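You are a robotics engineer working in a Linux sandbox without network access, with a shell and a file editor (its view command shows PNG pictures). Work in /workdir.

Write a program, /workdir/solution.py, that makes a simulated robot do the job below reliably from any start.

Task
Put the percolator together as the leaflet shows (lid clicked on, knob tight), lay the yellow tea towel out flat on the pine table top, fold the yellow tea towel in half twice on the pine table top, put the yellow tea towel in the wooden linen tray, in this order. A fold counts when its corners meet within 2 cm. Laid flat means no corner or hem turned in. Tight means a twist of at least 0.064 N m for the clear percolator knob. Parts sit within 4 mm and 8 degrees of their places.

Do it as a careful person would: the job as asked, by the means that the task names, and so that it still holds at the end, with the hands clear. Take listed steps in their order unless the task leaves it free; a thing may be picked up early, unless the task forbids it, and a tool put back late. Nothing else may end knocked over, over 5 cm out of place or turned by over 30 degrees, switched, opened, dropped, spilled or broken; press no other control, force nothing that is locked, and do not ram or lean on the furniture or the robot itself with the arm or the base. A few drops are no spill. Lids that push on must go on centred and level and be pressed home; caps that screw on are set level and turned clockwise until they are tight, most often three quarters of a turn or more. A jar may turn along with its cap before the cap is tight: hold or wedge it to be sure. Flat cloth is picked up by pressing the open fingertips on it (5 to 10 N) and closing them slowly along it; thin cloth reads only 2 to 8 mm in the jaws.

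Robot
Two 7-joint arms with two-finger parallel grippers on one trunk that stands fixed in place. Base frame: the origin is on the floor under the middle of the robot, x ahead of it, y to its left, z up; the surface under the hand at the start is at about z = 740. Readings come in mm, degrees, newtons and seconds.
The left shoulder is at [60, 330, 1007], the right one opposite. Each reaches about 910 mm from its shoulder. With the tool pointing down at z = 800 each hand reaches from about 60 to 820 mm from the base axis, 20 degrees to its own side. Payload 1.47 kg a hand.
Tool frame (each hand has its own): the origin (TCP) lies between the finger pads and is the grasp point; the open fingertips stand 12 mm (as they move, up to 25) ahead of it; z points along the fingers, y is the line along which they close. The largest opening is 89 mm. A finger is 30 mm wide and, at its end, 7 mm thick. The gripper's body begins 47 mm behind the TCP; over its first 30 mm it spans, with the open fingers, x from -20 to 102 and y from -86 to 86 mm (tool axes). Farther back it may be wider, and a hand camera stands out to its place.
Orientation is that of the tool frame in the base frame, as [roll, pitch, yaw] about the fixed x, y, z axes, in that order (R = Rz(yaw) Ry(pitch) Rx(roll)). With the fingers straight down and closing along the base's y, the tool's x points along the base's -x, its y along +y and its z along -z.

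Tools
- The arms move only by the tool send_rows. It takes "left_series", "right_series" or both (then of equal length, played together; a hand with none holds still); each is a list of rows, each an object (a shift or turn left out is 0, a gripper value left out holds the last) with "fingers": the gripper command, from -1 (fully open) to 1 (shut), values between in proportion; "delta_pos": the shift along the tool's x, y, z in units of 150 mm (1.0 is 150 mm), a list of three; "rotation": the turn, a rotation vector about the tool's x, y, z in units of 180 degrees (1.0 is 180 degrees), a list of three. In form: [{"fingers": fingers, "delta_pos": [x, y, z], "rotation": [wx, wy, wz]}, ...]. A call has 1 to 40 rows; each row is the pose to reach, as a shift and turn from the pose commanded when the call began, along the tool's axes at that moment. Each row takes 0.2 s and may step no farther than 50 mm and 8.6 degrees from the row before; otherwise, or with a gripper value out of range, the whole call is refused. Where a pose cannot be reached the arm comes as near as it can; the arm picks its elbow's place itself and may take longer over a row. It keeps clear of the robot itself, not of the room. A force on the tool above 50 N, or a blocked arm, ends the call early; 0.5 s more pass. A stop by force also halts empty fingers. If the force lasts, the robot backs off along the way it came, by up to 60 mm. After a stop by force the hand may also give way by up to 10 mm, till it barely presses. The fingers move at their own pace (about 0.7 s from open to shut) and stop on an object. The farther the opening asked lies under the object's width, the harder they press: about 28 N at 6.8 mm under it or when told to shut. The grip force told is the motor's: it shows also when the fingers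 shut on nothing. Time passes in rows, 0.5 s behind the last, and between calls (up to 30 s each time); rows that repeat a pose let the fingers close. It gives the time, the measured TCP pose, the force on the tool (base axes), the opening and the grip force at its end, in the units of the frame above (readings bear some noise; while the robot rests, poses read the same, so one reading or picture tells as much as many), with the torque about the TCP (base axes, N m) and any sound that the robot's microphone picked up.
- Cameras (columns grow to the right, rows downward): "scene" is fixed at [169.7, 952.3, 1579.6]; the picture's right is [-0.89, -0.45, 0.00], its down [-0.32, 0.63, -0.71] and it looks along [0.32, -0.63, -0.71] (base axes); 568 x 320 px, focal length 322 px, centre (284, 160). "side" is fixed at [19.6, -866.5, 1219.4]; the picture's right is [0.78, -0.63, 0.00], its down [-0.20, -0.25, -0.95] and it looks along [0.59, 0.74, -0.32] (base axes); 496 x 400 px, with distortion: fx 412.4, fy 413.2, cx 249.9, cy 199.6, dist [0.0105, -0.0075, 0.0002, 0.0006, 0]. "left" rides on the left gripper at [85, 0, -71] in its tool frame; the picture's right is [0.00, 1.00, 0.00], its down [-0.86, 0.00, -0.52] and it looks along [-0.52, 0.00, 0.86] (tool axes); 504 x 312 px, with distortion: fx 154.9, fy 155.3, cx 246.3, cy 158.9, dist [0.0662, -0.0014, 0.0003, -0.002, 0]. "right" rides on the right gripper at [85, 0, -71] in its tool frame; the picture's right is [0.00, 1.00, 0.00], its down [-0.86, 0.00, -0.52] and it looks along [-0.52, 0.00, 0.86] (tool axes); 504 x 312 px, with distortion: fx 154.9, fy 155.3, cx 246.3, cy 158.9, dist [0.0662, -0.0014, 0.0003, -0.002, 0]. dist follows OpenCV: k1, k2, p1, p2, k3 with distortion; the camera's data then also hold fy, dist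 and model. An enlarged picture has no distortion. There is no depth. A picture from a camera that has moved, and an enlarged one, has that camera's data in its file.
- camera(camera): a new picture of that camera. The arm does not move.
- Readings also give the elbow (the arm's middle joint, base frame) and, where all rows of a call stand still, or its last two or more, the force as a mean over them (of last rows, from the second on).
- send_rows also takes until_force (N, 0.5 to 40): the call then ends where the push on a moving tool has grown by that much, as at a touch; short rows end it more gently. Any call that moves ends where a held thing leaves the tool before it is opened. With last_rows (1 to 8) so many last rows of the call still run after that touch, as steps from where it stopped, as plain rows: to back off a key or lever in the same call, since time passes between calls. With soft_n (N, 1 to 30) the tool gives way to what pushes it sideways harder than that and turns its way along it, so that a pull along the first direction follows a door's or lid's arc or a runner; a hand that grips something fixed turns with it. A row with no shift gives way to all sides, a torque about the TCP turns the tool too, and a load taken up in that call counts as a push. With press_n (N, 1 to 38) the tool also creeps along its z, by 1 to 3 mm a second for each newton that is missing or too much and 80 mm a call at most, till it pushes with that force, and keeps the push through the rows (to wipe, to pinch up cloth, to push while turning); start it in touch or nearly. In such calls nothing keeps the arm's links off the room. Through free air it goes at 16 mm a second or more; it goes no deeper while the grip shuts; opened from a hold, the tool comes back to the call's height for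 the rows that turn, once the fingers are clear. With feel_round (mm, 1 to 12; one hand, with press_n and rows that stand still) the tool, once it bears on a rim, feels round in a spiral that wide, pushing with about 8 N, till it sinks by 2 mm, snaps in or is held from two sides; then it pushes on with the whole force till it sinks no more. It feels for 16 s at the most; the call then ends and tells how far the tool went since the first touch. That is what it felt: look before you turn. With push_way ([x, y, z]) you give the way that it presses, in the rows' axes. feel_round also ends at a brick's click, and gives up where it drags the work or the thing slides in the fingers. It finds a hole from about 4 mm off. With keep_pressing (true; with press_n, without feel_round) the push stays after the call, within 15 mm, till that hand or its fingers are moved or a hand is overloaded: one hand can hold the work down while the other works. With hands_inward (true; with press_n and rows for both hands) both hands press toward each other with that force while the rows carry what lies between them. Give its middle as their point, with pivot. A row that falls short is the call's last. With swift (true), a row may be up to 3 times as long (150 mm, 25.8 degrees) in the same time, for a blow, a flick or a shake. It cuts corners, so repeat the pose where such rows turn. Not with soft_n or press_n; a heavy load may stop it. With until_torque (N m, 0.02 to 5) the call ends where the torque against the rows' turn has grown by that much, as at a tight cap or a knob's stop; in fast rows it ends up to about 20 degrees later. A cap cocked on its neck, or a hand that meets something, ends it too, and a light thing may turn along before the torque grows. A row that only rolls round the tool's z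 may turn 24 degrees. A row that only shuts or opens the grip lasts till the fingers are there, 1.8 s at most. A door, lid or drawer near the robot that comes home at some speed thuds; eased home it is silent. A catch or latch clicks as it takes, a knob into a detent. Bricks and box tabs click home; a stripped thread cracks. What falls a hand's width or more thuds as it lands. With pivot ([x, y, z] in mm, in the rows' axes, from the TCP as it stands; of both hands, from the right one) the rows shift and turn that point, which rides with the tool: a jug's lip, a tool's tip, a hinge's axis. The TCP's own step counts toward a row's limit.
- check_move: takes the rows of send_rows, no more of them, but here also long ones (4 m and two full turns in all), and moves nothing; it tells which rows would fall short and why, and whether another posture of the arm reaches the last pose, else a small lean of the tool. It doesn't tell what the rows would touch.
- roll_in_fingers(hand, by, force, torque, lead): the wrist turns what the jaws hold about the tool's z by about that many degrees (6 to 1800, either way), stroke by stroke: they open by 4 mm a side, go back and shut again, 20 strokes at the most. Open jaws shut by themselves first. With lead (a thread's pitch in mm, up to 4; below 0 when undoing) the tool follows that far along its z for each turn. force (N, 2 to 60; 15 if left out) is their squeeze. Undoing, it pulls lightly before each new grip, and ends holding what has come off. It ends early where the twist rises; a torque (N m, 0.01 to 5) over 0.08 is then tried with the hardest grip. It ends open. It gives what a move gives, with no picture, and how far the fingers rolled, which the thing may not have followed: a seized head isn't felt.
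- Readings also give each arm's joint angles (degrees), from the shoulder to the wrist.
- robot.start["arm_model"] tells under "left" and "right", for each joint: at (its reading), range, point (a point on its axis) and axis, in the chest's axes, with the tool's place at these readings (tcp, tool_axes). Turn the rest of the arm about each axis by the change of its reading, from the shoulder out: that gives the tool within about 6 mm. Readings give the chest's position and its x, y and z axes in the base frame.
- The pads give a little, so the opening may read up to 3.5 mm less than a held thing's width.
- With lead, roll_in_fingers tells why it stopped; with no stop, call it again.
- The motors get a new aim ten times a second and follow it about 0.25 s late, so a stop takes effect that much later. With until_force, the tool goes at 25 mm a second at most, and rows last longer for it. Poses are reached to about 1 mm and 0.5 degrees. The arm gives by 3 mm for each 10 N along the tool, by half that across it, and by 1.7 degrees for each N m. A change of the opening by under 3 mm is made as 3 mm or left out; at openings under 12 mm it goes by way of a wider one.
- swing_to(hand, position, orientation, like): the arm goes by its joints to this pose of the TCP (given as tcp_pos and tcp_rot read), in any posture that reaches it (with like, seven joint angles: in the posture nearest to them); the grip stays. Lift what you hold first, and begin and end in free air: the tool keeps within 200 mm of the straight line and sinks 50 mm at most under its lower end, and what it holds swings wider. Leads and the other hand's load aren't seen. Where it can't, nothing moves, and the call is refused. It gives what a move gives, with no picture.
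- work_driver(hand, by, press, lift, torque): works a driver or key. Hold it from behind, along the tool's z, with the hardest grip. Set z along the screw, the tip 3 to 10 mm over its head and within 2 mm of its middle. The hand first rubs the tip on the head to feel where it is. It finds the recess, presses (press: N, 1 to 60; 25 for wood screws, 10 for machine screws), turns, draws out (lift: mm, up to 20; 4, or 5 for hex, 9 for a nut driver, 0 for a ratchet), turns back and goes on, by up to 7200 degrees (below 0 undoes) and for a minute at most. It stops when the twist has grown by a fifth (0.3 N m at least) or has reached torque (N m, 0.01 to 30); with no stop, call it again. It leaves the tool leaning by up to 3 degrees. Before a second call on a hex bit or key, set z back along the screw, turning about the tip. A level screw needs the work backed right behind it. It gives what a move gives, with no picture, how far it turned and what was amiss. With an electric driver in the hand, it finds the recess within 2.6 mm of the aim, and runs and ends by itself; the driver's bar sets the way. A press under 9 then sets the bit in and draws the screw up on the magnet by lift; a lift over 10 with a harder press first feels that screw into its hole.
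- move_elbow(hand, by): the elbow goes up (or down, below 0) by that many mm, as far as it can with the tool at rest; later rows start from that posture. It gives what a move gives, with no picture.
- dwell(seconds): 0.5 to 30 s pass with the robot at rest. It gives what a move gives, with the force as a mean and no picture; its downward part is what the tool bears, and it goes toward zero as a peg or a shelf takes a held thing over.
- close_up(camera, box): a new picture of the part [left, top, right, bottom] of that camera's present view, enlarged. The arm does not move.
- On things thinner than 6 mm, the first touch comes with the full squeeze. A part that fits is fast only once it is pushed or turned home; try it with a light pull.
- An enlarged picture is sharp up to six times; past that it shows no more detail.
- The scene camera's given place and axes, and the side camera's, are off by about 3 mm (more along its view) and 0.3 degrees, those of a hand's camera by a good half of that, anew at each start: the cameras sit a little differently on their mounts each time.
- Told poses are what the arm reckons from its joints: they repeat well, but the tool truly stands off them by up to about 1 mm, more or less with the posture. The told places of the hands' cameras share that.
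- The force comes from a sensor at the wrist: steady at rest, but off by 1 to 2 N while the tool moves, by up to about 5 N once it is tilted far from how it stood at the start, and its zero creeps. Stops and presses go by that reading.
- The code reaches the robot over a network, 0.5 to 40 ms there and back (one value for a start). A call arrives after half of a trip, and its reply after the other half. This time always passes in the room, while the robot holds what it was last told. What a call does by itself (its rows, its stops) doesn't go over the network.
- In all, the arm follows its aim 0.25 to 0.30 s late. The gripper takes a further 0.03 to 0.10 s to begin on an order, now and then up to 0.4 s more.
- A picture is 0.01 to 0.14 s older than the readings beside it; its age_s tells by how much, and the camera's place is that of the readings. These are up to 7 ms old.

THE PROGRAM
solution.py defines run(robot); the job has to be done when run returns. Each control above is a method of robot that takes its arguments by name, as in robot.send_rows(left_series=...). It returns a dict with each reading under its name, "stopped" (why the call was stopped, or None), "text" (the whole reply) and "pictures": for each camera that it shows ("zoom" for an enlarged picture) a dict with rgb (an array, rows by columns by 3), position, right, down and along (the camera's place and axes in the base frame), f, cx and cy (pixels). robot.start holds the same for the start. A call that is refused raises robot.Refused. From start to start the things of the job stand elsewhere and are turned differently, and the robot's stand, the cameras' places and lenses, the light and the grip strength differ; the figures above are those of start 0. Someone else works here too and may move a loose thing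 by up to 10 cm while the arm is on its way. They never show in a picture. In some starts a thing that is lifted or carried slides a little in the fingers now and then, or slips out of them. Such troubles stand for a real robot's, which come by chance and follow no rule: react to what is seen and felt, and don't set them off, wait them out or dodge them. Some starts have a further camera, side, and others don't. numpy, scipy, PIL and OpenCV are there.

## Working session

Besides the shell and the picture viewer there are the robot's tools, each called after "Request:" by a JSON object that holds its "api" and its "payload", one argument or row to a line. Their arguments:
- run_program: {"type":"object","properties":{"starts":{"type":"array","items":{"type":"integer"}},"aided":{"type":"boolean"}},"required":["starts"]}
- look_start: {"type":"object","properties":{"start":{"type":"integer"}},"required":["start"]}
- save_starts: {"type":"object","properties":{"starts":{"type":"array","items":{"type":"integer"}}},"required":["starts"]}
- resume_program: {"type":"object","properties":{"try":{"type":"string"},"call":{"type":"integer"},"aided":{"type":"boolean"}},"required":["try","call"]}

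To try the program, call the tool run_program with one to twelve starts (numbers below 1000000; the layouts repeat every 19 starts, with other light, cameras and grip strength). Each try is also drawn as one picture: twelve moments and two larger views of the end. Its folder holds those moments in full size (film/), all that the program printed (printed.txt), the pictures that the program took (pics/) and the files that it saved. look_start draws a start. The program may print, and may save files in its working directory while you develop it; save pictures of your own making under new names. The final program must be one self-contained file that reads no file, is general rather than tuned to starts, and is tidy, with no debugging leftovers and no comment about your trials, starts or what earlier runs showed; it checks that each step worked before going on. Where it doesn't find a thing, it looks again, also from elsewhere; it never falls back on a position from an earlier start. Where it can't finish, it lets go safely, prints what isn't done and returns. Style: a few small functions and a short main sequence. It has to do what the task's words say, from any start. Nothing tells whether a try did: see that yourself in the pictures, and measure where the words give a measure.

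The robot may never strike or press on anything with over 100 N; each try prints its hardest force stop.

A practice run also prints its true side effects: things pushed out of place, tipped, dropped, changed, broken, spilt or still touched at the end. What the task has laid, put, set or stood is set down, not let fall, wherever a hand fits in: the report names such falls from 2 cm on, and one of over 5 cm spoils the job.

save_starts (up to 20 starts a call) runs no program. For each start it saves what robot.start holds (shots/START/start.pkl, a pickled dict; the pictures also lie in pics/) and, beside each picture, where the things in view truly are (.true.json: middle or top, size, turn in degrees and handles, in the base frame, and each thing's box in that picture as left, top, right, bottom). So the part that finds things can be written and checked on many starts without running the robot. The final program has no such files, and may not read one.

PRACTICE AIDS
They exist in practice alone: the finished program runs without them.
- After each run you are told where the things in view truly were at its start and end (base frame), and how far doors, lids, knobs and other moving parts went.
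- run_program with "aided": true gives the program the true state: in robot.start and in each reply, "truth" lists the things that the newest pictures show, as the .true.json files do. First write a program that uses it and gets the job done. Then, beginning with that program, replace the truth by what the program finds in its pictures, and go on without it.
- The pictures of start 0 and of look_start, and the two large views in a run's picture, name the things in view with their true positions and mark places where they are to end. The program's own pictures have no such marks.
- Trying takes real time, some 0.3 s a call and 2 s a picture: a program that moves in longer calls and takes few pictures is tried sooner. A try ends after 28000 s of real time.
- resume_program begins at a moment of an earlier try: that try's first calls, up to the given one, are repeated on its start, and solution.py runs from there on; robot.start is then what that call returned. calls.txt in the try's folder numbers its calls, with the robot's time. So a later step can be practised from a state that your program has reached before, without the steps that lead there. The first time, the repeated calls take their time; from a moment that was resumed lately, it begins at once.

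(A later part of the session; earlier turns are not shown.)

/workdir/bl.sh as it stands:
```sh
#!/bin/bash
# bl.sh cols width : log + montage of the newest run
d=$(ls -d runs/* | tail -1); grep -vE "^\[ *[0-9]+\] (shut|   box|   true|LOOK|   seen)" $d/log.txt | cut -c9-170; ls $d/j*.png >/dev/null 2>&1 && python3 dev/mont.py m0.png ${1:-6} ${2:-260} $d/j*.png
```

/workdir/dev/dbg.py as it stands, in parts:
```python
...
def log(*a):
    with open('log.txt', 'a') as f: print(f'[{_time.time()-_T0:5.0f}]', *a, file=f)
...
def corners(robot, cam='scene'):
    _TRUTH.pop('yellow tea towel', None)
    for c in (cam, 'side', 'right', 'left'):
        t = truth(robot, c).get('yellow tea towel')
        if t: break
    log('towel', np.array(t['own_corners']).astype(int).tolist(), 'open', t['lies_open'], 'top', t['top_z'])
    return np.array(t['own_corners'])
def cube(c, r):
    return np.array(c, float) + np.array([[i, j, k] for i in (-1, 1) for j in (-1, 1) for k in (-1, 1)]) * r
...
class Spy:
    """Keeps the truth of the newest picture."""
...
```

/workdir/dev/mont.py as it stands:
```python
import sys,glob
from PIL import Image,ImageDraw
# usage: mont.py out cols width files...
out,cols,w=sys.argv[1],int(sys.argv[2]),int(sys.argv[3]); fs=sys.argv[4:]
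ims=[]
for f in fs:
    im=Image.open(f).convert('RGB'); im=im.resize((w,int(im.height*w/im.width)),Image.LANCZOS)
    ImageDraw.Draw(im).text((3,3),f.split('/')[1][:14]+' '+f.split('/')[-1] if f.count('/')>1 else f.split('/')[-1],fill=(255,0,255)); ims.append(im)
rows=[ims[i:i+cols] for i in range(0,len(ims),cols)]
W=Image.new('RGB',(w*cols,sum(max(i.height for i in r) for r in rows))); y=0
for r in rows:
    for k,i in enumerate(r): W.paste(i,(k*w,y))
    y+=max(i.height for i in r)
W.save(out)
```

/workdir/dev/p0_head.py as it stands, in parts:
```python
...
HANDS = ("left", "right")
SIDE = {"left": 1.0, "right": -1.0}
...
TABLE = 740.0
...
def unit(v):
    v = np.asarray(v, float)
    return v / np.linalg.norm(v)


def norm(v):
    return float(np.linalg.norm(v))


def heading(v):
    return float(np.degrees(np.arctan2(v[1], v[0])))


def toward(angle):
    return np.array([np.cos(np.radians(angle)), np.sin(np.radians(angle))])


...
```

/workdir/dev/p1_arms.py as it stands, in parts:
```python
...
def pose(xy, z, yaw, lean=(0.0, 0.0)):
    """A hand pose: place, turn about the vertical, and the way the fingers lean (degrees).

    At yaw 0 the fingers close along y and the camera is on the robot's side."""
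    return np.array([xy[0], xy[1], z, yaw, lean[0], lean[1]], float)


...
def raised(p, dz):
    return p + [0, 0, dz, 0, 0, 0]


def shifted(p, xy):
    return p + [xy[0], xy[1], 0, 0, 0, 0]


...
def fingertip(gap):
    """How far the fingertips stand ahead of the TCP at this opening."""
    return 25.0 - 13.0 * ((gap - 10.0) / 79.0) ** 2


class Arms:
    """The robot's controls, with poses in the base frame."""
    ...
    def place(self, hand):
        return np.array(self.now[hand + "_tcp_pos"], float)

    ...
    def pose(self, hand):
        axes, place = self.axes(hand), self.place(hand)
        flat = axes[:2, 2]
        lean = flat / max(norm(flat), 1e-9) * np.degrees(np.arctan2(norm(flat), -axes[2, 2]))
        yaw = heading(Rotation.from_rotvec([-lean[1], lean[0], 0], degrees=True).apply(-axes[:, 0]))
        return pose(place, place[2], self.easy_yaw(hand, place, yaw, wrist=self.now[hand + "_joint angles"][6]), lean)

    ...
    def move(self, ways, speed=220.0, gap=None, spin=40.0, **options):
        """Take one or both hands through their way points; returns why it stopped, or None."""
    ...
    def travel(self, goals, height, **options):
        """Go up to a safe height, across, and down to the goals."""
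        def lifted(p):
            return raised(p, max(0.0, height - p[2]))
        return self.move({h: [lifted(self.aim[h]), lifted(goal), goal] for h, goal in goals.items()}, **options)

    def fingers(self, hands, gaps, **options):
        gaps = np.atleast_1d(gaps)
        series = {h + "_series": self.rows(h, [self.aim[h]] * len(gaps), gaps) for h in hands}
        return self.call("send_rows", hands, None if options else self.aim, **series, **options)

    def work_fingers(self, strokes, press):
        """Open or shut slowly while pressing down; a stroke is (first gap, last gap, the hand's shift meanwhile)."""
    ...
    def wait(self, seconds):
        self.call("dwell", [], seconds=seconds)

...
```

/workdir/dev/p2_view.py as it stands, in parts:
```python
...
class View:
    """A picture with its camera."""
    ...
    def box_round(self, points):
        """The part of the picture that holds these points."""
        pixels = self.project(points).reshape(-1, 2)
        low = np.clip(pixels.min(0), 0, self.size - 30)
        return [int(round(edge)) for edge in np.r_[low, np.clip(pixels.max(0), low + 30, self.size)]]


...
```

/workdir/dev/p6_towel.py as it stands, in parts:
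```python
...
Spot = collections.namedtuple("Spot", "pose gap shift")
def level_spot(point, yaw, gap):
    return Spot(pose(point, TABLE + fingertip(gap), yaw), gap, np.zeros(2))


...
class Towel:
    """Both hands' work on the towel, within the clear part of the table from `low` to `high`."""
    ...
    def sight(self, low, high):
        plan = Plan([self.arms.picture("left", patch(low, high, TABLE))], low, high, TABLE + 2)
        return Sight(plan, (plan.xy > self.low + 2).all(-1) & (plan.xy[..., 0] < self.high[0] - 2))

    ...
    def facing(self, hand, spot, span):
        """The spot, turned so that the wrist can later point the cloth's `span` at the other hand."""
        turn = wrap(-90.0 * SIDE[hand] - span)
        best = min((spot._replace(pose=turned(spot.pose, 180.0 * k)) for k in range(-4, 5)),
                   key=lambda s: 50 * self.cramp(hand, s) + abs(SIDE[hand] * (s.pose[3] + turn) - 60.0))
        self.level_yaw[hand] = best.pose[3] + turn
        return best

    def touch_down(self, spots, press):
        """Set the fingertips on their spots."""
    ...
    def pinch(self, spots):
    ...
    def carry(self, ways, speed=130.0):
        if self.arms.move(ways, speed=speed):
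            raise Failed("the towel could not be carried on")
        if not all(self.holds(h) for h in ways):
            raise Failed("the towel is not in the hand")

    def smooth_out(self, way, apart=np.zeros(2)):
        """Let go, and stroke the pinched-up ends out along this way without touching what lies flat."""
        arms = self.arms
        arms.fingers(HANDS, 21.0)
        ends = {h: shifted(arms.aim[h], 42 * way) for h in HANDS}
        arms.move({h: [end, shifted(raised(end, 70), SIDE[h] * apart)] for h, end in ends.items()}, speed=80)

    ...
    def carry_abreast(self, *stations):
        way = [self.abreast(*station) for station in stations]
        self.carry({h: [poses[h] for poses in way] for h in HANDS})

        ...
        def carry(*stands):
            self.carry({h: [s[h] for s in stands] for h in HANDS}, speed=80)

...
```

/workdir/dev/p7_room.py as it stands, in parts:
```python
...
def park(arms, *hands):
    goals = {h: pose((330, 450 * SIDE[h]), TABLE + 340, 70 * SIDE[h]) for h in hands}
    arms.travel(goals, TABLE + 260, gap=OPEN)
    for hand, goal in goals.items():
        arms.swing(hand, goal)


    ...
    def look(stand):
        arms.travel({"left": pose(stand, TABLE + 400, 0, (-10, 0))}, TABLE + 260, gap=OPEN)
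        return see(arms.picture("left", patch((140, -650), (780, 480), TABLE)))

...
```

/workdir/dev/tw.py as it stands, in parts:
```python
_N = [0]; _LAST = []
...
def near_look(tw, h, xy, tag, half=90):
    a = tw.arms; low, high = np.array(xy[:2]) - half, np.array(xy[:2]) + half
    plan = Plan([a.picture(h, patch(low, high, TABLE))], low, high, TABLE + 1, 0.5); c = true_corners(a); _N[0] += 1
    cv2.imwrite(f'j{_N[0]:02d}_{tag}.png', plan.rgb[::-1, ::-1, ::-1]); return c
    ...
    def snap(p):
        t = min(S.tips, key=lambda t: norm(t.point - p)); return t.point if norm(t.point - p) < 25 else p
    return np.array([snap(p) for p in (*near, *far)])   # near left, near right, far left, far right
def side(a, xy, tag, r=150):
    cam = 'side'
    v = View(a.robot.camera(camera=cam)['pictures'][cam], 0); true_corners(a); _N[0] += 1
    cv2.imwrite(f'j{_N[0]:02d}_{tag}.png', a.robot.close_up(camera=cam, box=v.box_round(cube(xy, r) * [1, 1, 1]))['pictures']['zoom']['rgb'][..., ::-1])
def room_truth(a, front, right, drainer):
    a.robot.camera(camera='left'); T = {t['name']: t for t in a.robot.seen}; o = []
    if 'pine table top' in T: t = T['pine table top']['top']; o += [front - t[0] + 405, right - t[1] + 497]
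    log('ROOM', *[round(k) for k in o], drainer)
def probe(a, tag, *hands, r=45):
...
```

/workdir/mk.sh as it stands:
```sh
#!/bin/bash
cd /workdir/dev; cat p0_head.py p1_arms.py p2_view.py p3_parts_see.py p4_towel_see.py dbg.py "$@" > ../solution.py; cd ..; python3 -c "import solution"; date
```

Request:
{"api": "resume_program", "payload": {
  "try": "047_start6",
  "call": 141,
  "aided": true
}}

```text
start 6: the program ran to its end; ended at 300 s after 53 calls; force stops 0; side effects: linen box was pushed out of place; picture: runs/048_start6/film.png
truly, at the start (base frame, mm): percolator pot middle [581.0, 331.0, 802.0], turned 137.0 degrees; pump stem middle [401.0, 176.0, 808.0], turned -89.0 degrees; grounds basket middle [397.0, 269.0, 764.0], turned -89.0 degrees; spreader plate middle [291.0, 190.0, 750.0], turned -89.0 degrees; percolator lid middle [294.0, 315.0, 756.0], turned -89.0 degrees; clear percolator knob middle [400.0, 358.0, 758.0], turned -89.0 degrees; yellow tea towel middle [452.0, -98.0, 767.0], its own corners [[369.0, -162.0, 741.0], [423.0, -44.0, 741.0], [389.0, -29.0, 741.0], [539.0, -188.0, 741.0]], 20% lying open; pine table top top [620.0, -52.0, 740.0], turned 90.0 degrees; linen box top [396.0, -347.0, 746.0], turned -86.0 degrees; draining tray middle [343.0, 265.0, 746.0], turned -89.0 degrees; percolator leaflet middle [687.0, -55.0, 873.0], turned -92.0 degrees; wooden linen tray middle [396.0, -347.0, 762.0], turned -86.0 degrees
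truly, at the end (base frame, mm): percolator pot middle [581.0, 331.0, 802.0], turned 137.0 degrees; pump stem middle [401.0, 176.0, 808.0], turned -89.0 degrees; grounds basket middle [397.0, 269.0, 764.0], turned -89.0 degrees; spreader plate middle [291.0, 190.0, 750.0], turned -89.0 degrees; percolator lid middle [294.0, 315.0, 756.0], turned -89.0 degrees; clear percolator knob middle [400.0, 358.0, 758.0], turned -89.0 degrees; yellow tea towel middle [338.0, -147.0, 742.0], its own corners [[256.0, -367.0, 741.0], [261.0, 69.0, 741.0], [262.0, 73.0, 748.0], [254.0, -355.0, 752.0]], 52% lying open; pine table top top [620.0, -52.0, 740.0], turned 90.0 degrees; linen box top [392.0, -571.0, 746.0], turned -90.0 degrees; draining tray middle [343.0, 265.0, 746.0], turned -89.0 degrees; wooden linen tray middle [392.0, -571.0, 762.0], turned -90.0 degrees
```

```bash
cd /workdir; ./bl.sh 6 300
```

```text
corners [ 257.    75.4  258.3 -362.5  597.9 -360.7  598.    78.2]
P down    261,-363,741  263,65,741    595,74,750    595,-350,741  | l 583,60,764 g45.2 F7 T-0.05,0.22 r 583,-344,764 g45.2 F8 T-0.02,0.23
P shut    265,-365,741  266,65,741    563,73,755    566,-345,742  | l 563,59,766 g2.0 F7 T-0.05,0.13 r 564,-344,766 g7.2 F7 T-0.01,0.07
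P st0     265,-365,741  266,65,741    524,76,785    524,-344,772  | l 523,61,796 g2.0 F0 T-0.01,0.08 r 523,-344,796 g2.0 F0 T-0.02,0.08
P st1     262,-365,741  267,65,741    427,74,880    428,-345,867  |
P st2     262,-365,741  267,65,741    330,73,791    328,-345,778  |
P st3     257,-367,741  263,61,741    282,73,762    280,-345,750  | l 284,59,773 g2.0 F0 T-0.05,0.02 r 286,-346,773 g2.0 F2 T-0.01,0.03
P open    257,-367,741  262,65,741    273,72,763    290,-344,760  | l 284,59,773 g20.8 F0 T-0.06,0.05 r 285,-346,773 g21.2 F0 T-0.04,0.05
P stroke  257,-367,741  261,69,741    262,73,748    250,-357,743  | l 243,58,772 g20.8 F0 T0.01,0.05 r 243,-345,772 g21.2 F0 T-0.04,0.07
P up      256,-367,741  261,69,741    262,73,748    254,-355,752  |
```

View /workdir/m0.png

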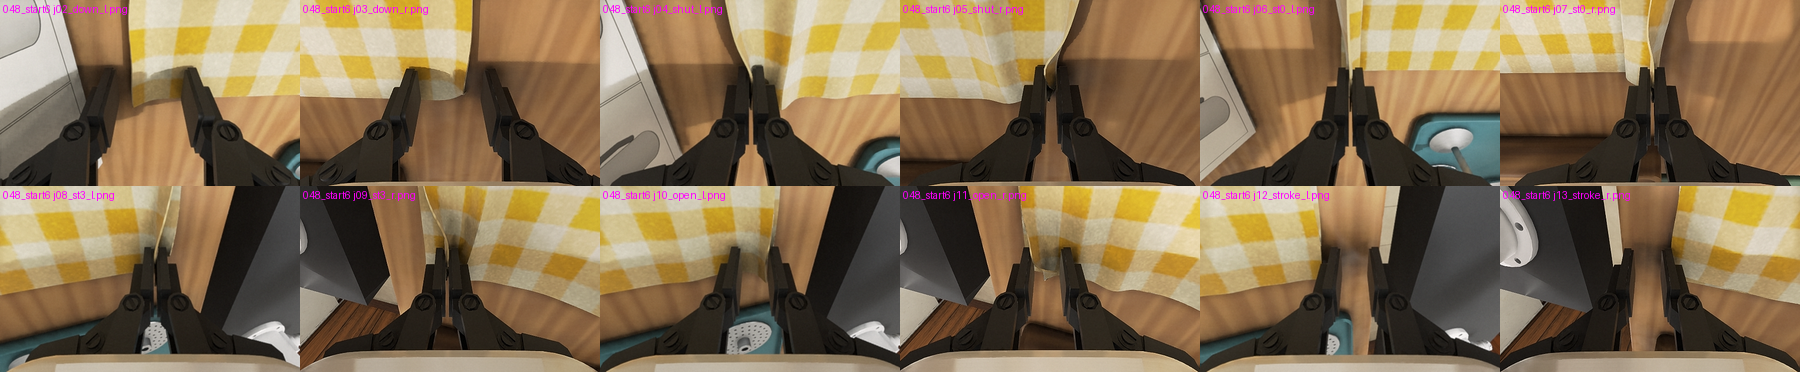

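```bash
cd /workdir
cat > dev/e24.py <<'E'
BITE = 38.0
def drape(self, sight):
    a = self.arms
    near_left, near_right, far_right, far_left = sight.corners
    left, right = (near_left + far_left) / 2, (near_right + far_right) / 2
    across = unit(right - left)
    spots = {h: self.facing(h, level_spot(p + 17 * SIDE[h] * across, heading(across), 48.0), heading(across * SIDE[h])) for h, p in (("left", left), ("right", right))}
    self.pinch(spots); probe(a, 'lift', *HANDS)
    width = norm(a.place("left") - a.place("right")) - 2
    self.carry({h: raised(a.aim[h], 170) for h in HANDS}, speed=100); probe(a, 'hang'); side(a, np.r_[(left + right) / 2, 850], 'hang', 220)
    edge, end = self.low[0], 310 + 150
    self.carry_abreast((edge - 15, 215, width, -22), (edge - 15, 135, width, -22)); probe(a, 'edge')
    self.carry_abreast((edge + 90, 90, width), (end - 40, 45, width), (end, 33, width)); probe(a, 'laid', *HANDS)
    self.smooth_out(toward(0)); probe(a, 'up')
def run(robot):
    a = Arms(Spy(robot)); a.camera_shift['left'] = np.array([-2., -0.8, 1.8]); tw = Towel(a, (214, -458), (632, 132))
    drape(tw, tw.look()); park(a, 'right'); S = tw.look(); log(S.corners.ravel()); near_look(tw, 'left', S.corners.mean(0), 'strip', 240)
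E
sed -i "s/^    cam = 'side'$/    cam = 'side' if 'side' in a.robot.start['pictures'] else 'scene'/" dev/tw.py; ls runs/047_start6/pics | head -8; ./mk.sh p6_towel.py p7_room.py tw.py e24.py
```

```text
000_left.json
000_left.png
000_right.json
000_right.png
000_scene.json
000_scene.png
000_side.json
000_side.png
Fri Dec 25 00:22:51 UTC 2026
```

Request:
{"api": "resume_program", "payload": {
  "try": "047_start6",
  "call": 141,
  "aided": true
}}

```text
start 6: the program ran to its end; ended at 316 s after 43 calls; force stops 0; side effects: linen box was pushed out of place; picture: runs/049_start6/film.png
truly, at the start (base frame, mm): percolator pot middle [581.0, 331.0, 802.0], turned 137.0 degrees; pump stem middle [401.0, 176.0, 808.0], turned -89.0 degrees; grounds basket middle [397.0, 269.0, 764.0], turned -89.0 degrees; spreader plate middle [291.0, 190.0, 750.0], turned -89.0 degrees; percolator lid middle [294.0, 315.0, 756.0], turned -89.0 degrees; clear percolator knob middle [400.0, 358.0, 758.0], turned -89.0 degrees; yellow tea towel middle [452.0, -98.0, 767.0], its own corners [[369.0, -162.0, 741.0], [423.0, -44.0, 741.0], [389.0, -29.0, 741.0], [539.0, -188.0, 741.0]], 20% lying open; pine table top top [620.0, -52.0, 740.0], turned 90.0 degrees; linen box top [396.0, -347.0, 746.0], turned -86.0 degrees; draining tray middle [343.0, 265.0, 746.0], turned -89.0 degrees; percolator leaflet middle [687.0, -55.0, 873.0], turned -92.0 degrees; wooden linen tray middle [396.0, -347.0, 762.0], turned -86.0 degrees
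truly, at the end (base frame, mm): percolator pot middle [581.0, 331.0, 802.0], turned 137.0 degrees; pump stem middle [401.0, 176.0, 808.0], turned -89.0 degrees; grounds basket middle [397.0, 269.0, 764.0], turned -89.0 degrees; spreader plate middle [291.0, 190.0, 750.0], turned -89.0 degrees; percolator lid middle [294.0, 315.0, 756.0], turned -89.0 degrees; clear percolator knob middle [400.0, 358.0, 758.0], turned -89.0 degrees; yellow tea towel middle [386.0, -140.0, 742.0], its own corners [[310.0, -360.0, 747.0], [310.0, 68.0, 743.0], [310.0, 80.0, 741.0], [312.0, -356.0, 745.0]], 52% lying open; pine table top top [620.0, -52.0, 740.0], turned 90.0 degrees; linen box top [392.0, -571.0, 746.0], turned -90.0 degrees; wooden linen tray middle [392.0, -571.0, 762.0], turned -90.0 degrees; percolator leaflet middle [726.0, -52.0, 873.0], turned -90.0 degrees
```

```bash
cd /workdir; ./bl.sh 6 300
```

```text
P lift    280,-365,741  282,63,741    575,77,747    575,-354,741  | l 427,59,782 g2.3 F0 T-0.04,0.09 r 428,-344,783 g2.3 F-0 T-0.05,0.02
P hang    426,-364,777  426,65,780    439,76,779    429,-354,779  |
P edge    195,-359,708  188,70,708    205,79,703    200,-348,703  |
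P laid    310,-360,747  311,68,743    310,80,741    312,-356,745  | l 460,62,772 g2.3 F0 T-0.04,0.10 r 460,-339,773 g2.3 F0 T-0.03,0.08
P up      310,-360,747  310,68,743    310,80,741    312,-356,745  |
[ 304.    82.5  305.4 -363.2  475.9 -356.5  472.5   77.8]
```

View /workdir/m0.png

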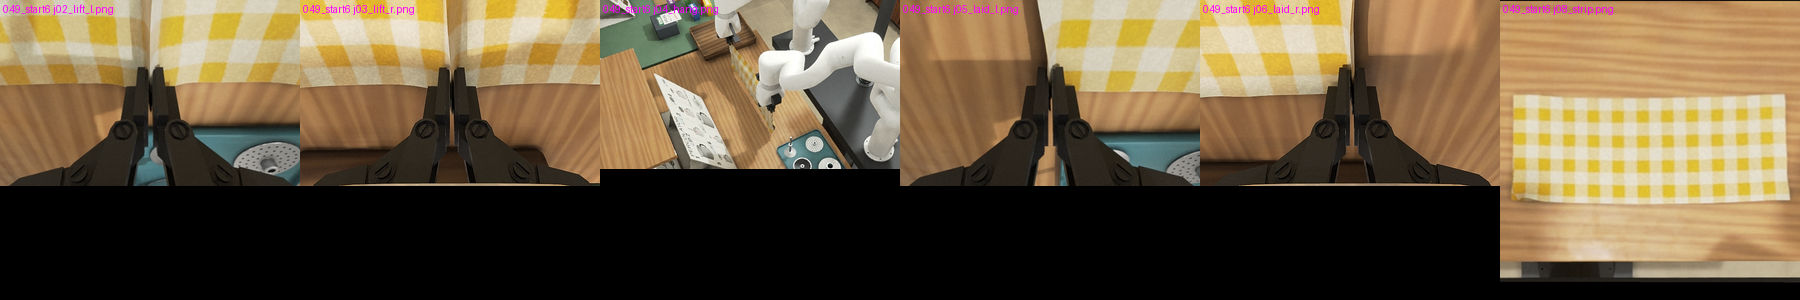

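```bash
cd /workdir
tail -8 runs/049_start6/calls.txt
cat > dev/e25.py <<'E'
BITE = 38.0; LEAN = (12, 6); NUDGE = 18; OUT = 15
def drape2(self, sight):
    a = self.arms
    near_left, near_right, far_right, far_left = sight.corners
    hem, crease = (near_left + near_right) / 2, (far_left + far_right) / 2
    back = unit(crease - hem); gap = 50.0; tip = fingertip(gap)
    def spot(point, yaw, lean):
        return Spot(pose(point - tip * np.radians(lean) * back, TABLE + tip + 15 * abs(np.radians(lean)), heading(back) + yaw, lean * back), gap, np.zeros(2))
    spots = {'left': spot(hem + (15 - OUT + 3) * back, 0, LEAN[0]), 'right': spot(crease - 14 * back, -180, -LEAN[1])}
    a.travel({"left": pose((300, 330), TABLE + 260, 0)}, TABLE + 260)
    self.touch_down(spots, 7); probe(a, 'down', *HANDS)
    a.move({'left': shifted(a.aim['left'], NUDGE * back), 'right': a.aim['right']}, speed=20, press_n=7); probe(a, 'nudge', 'left')
    a.work_fingers({h: (gap, 0.0, np.zeros(2)) for h in HANDS}, 7); probe(a, 'shut', *HANDS)
    a.move({h: raised(a.aim[h], 40) for h in HANDS}, speed=60); probe(a, 'lift', *HANDS, r=60)
    a.move({h: raised(a.aim[h], 200) for h in HANDS}, speed=100); a.wait(1); probe(a, 'hang'); side(a, np.r_[(hem + crease) / 2, 880], 'hang', 130)
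    snap(a, 'scene', np.r_[(hem + crease) / 2, 880], 130)
def run(robot):
    a = Arms(Spy(robot)); a.camera_shift['left'] = np.array([-2., -0.8, 1.8]); tw = Towel(a, (214, -458), (632, 132))
    S = tw.look(); park(a, 'left'); drape2(tw, S)
E
python3 - <<'E'
s=open('/workdir/dev/tw.py').read()
a=s.index('def side('); b=s.index('def room_truth')
s=s[:a]+'''def side(a, xy, tag, r=150):
    for cam in ('side', 'scene'):
        try: v = View(a.robot.camera(camera=cam)['pictures'][cam], 0)
        except Exception: continue
        _N[0] += 1; cv2.imwrite(f'j{_N[0]:02d}_{tag}.png', a.robot.close_up(camera=cam, box=v.box_round(cube(xy, r)))['pictures']['zoom']['rgb'][..., ::-1])
'''+s[b:]
open('/workdir/dev/tw.py','w').write(s)
E
sed -i '/snap(a/d' dev/e25.py; ./mk.sh p6_towel.py p7_room.py tw.py e25.py
```

```text
177 310.7 s swing_to
178 315.0 s send_rows
179 315.0 s camera
180 315.0 s close_up
181 315.4 s camera
182 315.4 s close_up
183 315.7 s camera
184 315.7 s close_up
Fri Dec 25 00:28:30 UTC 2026
```

Request:
{"api": "resume_program", "payload": {
  "try": "049_start6",
  "call": 178,
  "aided": true
}}

```text
start 6: the program ran to its end; ended at 350 s after 43 calls; force stops 0; side effects: linen box was pushed out of place; check towel is still touched; picture: runs/050_start6/film.png
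truly, at the start (base frame, mm): percolator pot middle [581.0, 331.0, 802.0], turned 137.0 degrees; pump stem middle [401.0, 176.0, 808.0], turned -89.0 degrees; grounds basket middle [397.0, 269.0, 764.0], turned -89.0 degrees; spreader plate middle [291.0, 190.0, 750.0], turned -89.0 degrees; percolator lid middle [294.0, 315.0, 756.0], turned -89.0 degrees; clear percolator knob middle [400.0, 358.0, 758.0], turned -89.0 degrees; yellow tea towel middle [452.0, -98.0, 767.0], its own corners [[369.0, -162.0, 741.0], [423.0, -44.0, 741.0], [389.0, -29.0, 741.0], [539.0, -188.0, 741.0]], 20% lying open; pine table top top [620.0, -52.0, 740.0], turned 90.0 degrees; linen box top [396.0, -347.0, 746.0], turned -86.0 degrees; draining tray middle [343.0, 265.0, 746.0], turned -89.0 degrees; percolator leaflet middle [687.0, -55.0, 873.0], turned -92.0 degrees; wooden linen tray middle [396.0, -347.0, 762.0], turned -86.0 degrees
truly, at the end (base frame, mm): percolator pot middle [581.0, 331.0, 802.0], turned 137.0 degrees; pump stem middle [401.0, 176.0, 808.0], turned -89.0 degrees; grounds basket middle [397.0, 269.0, 764.0], turned -89.0 degrees; spreader plate middle [291.0, 190.0, 750.0], turned -89.0 degrees; percolator lid middle [294.0, 315.0, 756.0], turned -89.0 degrees; clear percolator knob middle [400.0, 358.0, 758.0], turned -89.0 degrees; yellow tea towel middle [387.0, -138.0, 887.0], its own corners [[306.0, -149.0, 790.0], [321.0, -131.0, 800.0], [327.0, -137.0, 779.0], [314.0, -149.0, 787.0]], 7% lying open; pine table top top [620.0, -52.0, 740.0], turned 90.0 degrees; linen box top [392.0, -571.0, 746.0], turned -90.0 degrees; percolator leaflet middle [726.0, -52.0, 873.0], turned -90.0 degrees
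```

```bash
cd /workdir; ./bl.sh 5 360
```

```text
P down    310,-360,748  310,68,743    310,80,741    312,-356,745  | l 304,-141,765 g50.4 F8 T0.07,0.10 r 463,-139,765 g50.4 F7 T-0.08,-0.01
P nudge   309,-356,747  309,64,743    308,76,741    312,-353,745  | l 321,-141,765 g50.1 F5 T0.04,0.10
P shut    319,-342,747  313,47,743    312,59,741    322,-339,745  | l 322,-140,767 g3.2 F7 T0.05,0.14 r 464,-139,767 g4.0 F8 T-0.03,0.00
P lift    314,-332,747  313,39,743    312,51,741    317,-329,745  | l 321,-140,804 g3.2 F0 T-0.01,0.08 r 462,-139,802 g4.0 F0 T-0.06,0.03
P hang    306,-148,790  321,-130,800  327,-136,779  314,-148,787  |
```

View /workdir/m0.png

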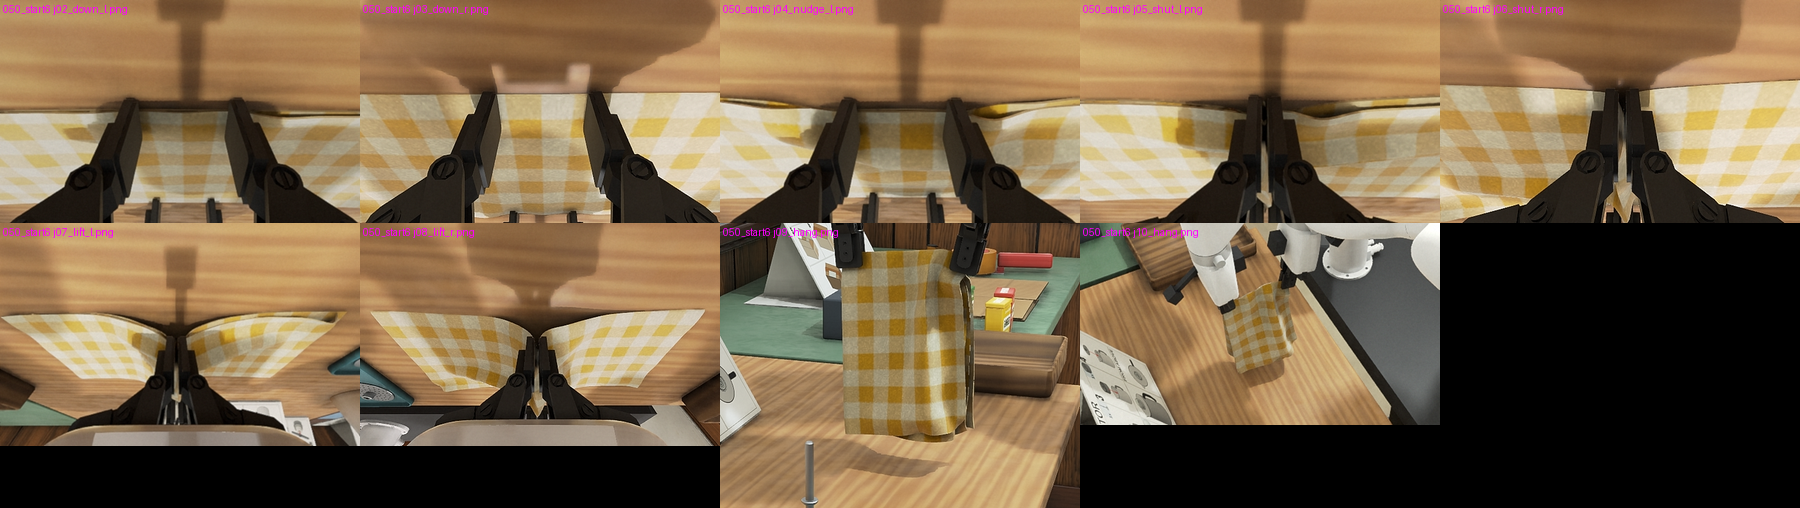

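```bash
cd /workdir
cat > dev/e26.py <<'E'
BITE = 38.0; LEAN = (12, 10); NUDGE = 14; OUT = 12
def pair(centre, height, angle, span, tilt=0.0):
    u = toward(angle)
    return {h: pose(centre + SIDE[h] * u * span / 2, TABLE + height, angle - 180 + 180 * SIDE[h], -SIDE[h] * lean * u + [tilt, 0]) for h, lean in zip(HANDS, LEAN)}
def go(self, *stands, speed=110):
    self.carry({h: [s[h] for s in stands] for h in HANDS}, speed=speed)
def drape2(self, sight):
    a = self.arms
    near_left, near_right, far_right, far_left = sight.corners
    hem, crease = (near_left + near_right) / 2, (far_left + far_right) / 2
    back = unit(crease - hem); gap = 50.0; tip = fingertip(gap); angle = heading(back) + 180
    def spot(point, yaw, lean):
        return Spot(pose(point - tip * np.radians(lean) * back, TABLE + tip + 15 * abs(np.radians(lean)), yaw, lean * back), gap, np.zeros(2))
    spots = {'left': spot(hem + (15 - OUT + 3) * back, angle, LEAN[0]), 'right': spot(crease - 16 * back, angle - 360, -LEAN[1])}
    self.touch_down(spots, 7)
    a.move({'left': shifted(a.aim['left'], NUDGE * back), 'right': a.aim['right']}, speed=20, press_n=7)
    a.work_fingers({h: (gap, 0.0, np.zeros(2)) for h in HANDS}, 7); probe(a, 'shut')
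    span = norm(a.place('left') - a.place('right')); centre = (a.place('left') + a.place('right'))[:2] / 2
    go(self, pair(centre, 260, angle, span)); probe(a, 'hang')
    edge, y = self.low[0], min(self.high[1] - 110, 0)
    go(self, pair(np.array([edge + 100, y]), 260, 90, span), pair(np.array([edge - 15, y]), 260, 90, span, -10), pair(np.array([edge - 15, y]), 180, 90, span, -10)); probe(a, 'edge'); side(a, np.r_[edge, y, 830], 'edge', 130)
    end = 290 + 196
    go(self, *[pair(np.array([x, y]), z, 90, span) for x, z in ((edge + 110, 100), (end - 40, 50), (end, 36))]); probe(a, 'laid', *HANDS)
    a.fingers(HANDS, 21.0)
    a.move({h: raised(a.aim[h], 60) for h in HANDS}, speed=80); probe(a, 'up'); side(a, np.r_[400, y, 750], 'up', 110)
    a.move({h: shifted(raised(a.aim[h], 100), (0, 120 * SIDE[h])) for h in HANDS})
def run(robot):
    a = Arms(Spy(robot)); a.camera_shift['left'] = np.array([-2., -0.8, 1.8]); tw = Towel(a, (214, -458), (632, 132))
    S = tw.look(); park(a, 'left'); drape2(tw, S); park(a, 'right', 'left'); S = tw.look(); near_look(tw, 'left', S.corners.mean(0), 'quarter', 140)
E
./mk.sh p6_towel.py p7_room.py tw.py e26.py
```

```text
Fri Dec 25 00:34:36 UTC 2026
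```

Request:
{"api": "resume_program", "payload": {
  "try": "049_start6",
  "call": 178,
  "aided": true
}}

```text
start 6: the program ran to its end; ended at 374 s after 49 calls; force stops 0; side effects: linen box was pushed out of place; picture: runs/051_start6/film.png
truly, at the start (base frame, mm): percolator pot middle [581.0, 331.0, 802.0], turned 137.0 degrees; pump stem middle [401.0, 176.0, 808.0], turned -89.0 degrees; grounds basket middle [397.0, 269.0, 764.0], turned -89.0 degrees; spreader plate middle [291.0, 190.0, 750.0], turned -89.0 degrees; percolator lid middle [294.0, 315.0, 756.0], turned -89.0 degrees; clear percolator knob middle [400.0, 358.0, 758.0], turned -89.0 degrees; yellow tea towel middle [452.0, -98.0, 767.0], its own corners [[369.0, -162.0, 741.0], [423.0, -44.0, 741.0], [389.0, -29.0, 741.0], [539.0, -188.0, 741.0]], 20% lying open; pine table top top [620.0, -52.0, 740.0], turned 90.0 degrees; linen box top [396.0, -347.0, 746.0], turned -86.0 degrees; draining tray middle [343.0, 265.0, 746.0], turned -89.0 degrees; percolator leaflet middle [687.0, -55.0, 873.0], turned -92.0 degrees; wooden linen tray middle [396.0, -347.0, 762.0], turned -86.0 degrees
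truly, at the end (base frame, mm): percolator pot middle [581.0, 331.0, 802.0], turned 137.0 degrees; pump stem middle [401.0, 176.0, 808.0], turned -89.0 degrees; grounds basket middle [397.0, 269.0, 764.0], turned -89.0 degrees; spreader plate middle [291.0, 190.0, 750.0], turned -89.0 degrees; percolator lid middle [294.0, 315.0, 756.0], turned -89.0 degrees; clear percolator knob middle [400.0, 358.0, 758.0], turned -89.0 degrees; yellow tea towel middle [397.0, -1.0, 746.0], its own corners [[288.0, 77.0, 747.0], [382.0, 52.0, 741.0], [295.0, 85.0, 741.0], [286.0, 71.0, 747.0]], 26% lying open; pine table top top [620.0, -52.0, 740.0], turned 90.0 degrees; linen box top [392.0, -571.0, 746.0], turned -90.0 degrees; wooden linen tray middle [392.0, -571.0, 762.0], turned -90.0 degrees; percolator leaflet middle [726.0, -52.0, 873.0], turned -90.0 degrees
```

```bash
cd /workdir; ./bl.sh 5 360
```

```text
P shut    318,-341,746  310,45,743    309,57,741    321,-339,744  |
P hang    310,-147,782  322,-132,789  332,-140,771  318,-147,778  |
P edge    163,74,708    241,78,758    205,62,727    162,70,705    |
P laid    288,78,747    383,52,741    295,85,741    286,71,747    | l 485,72,775 g3.2 F2 T0.00,0.15 r 486,-71,776 g4.0 F0 T-0.07,0.02
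P up      288,77,747    382,52,741    295,85,741    286,71,747    |
```

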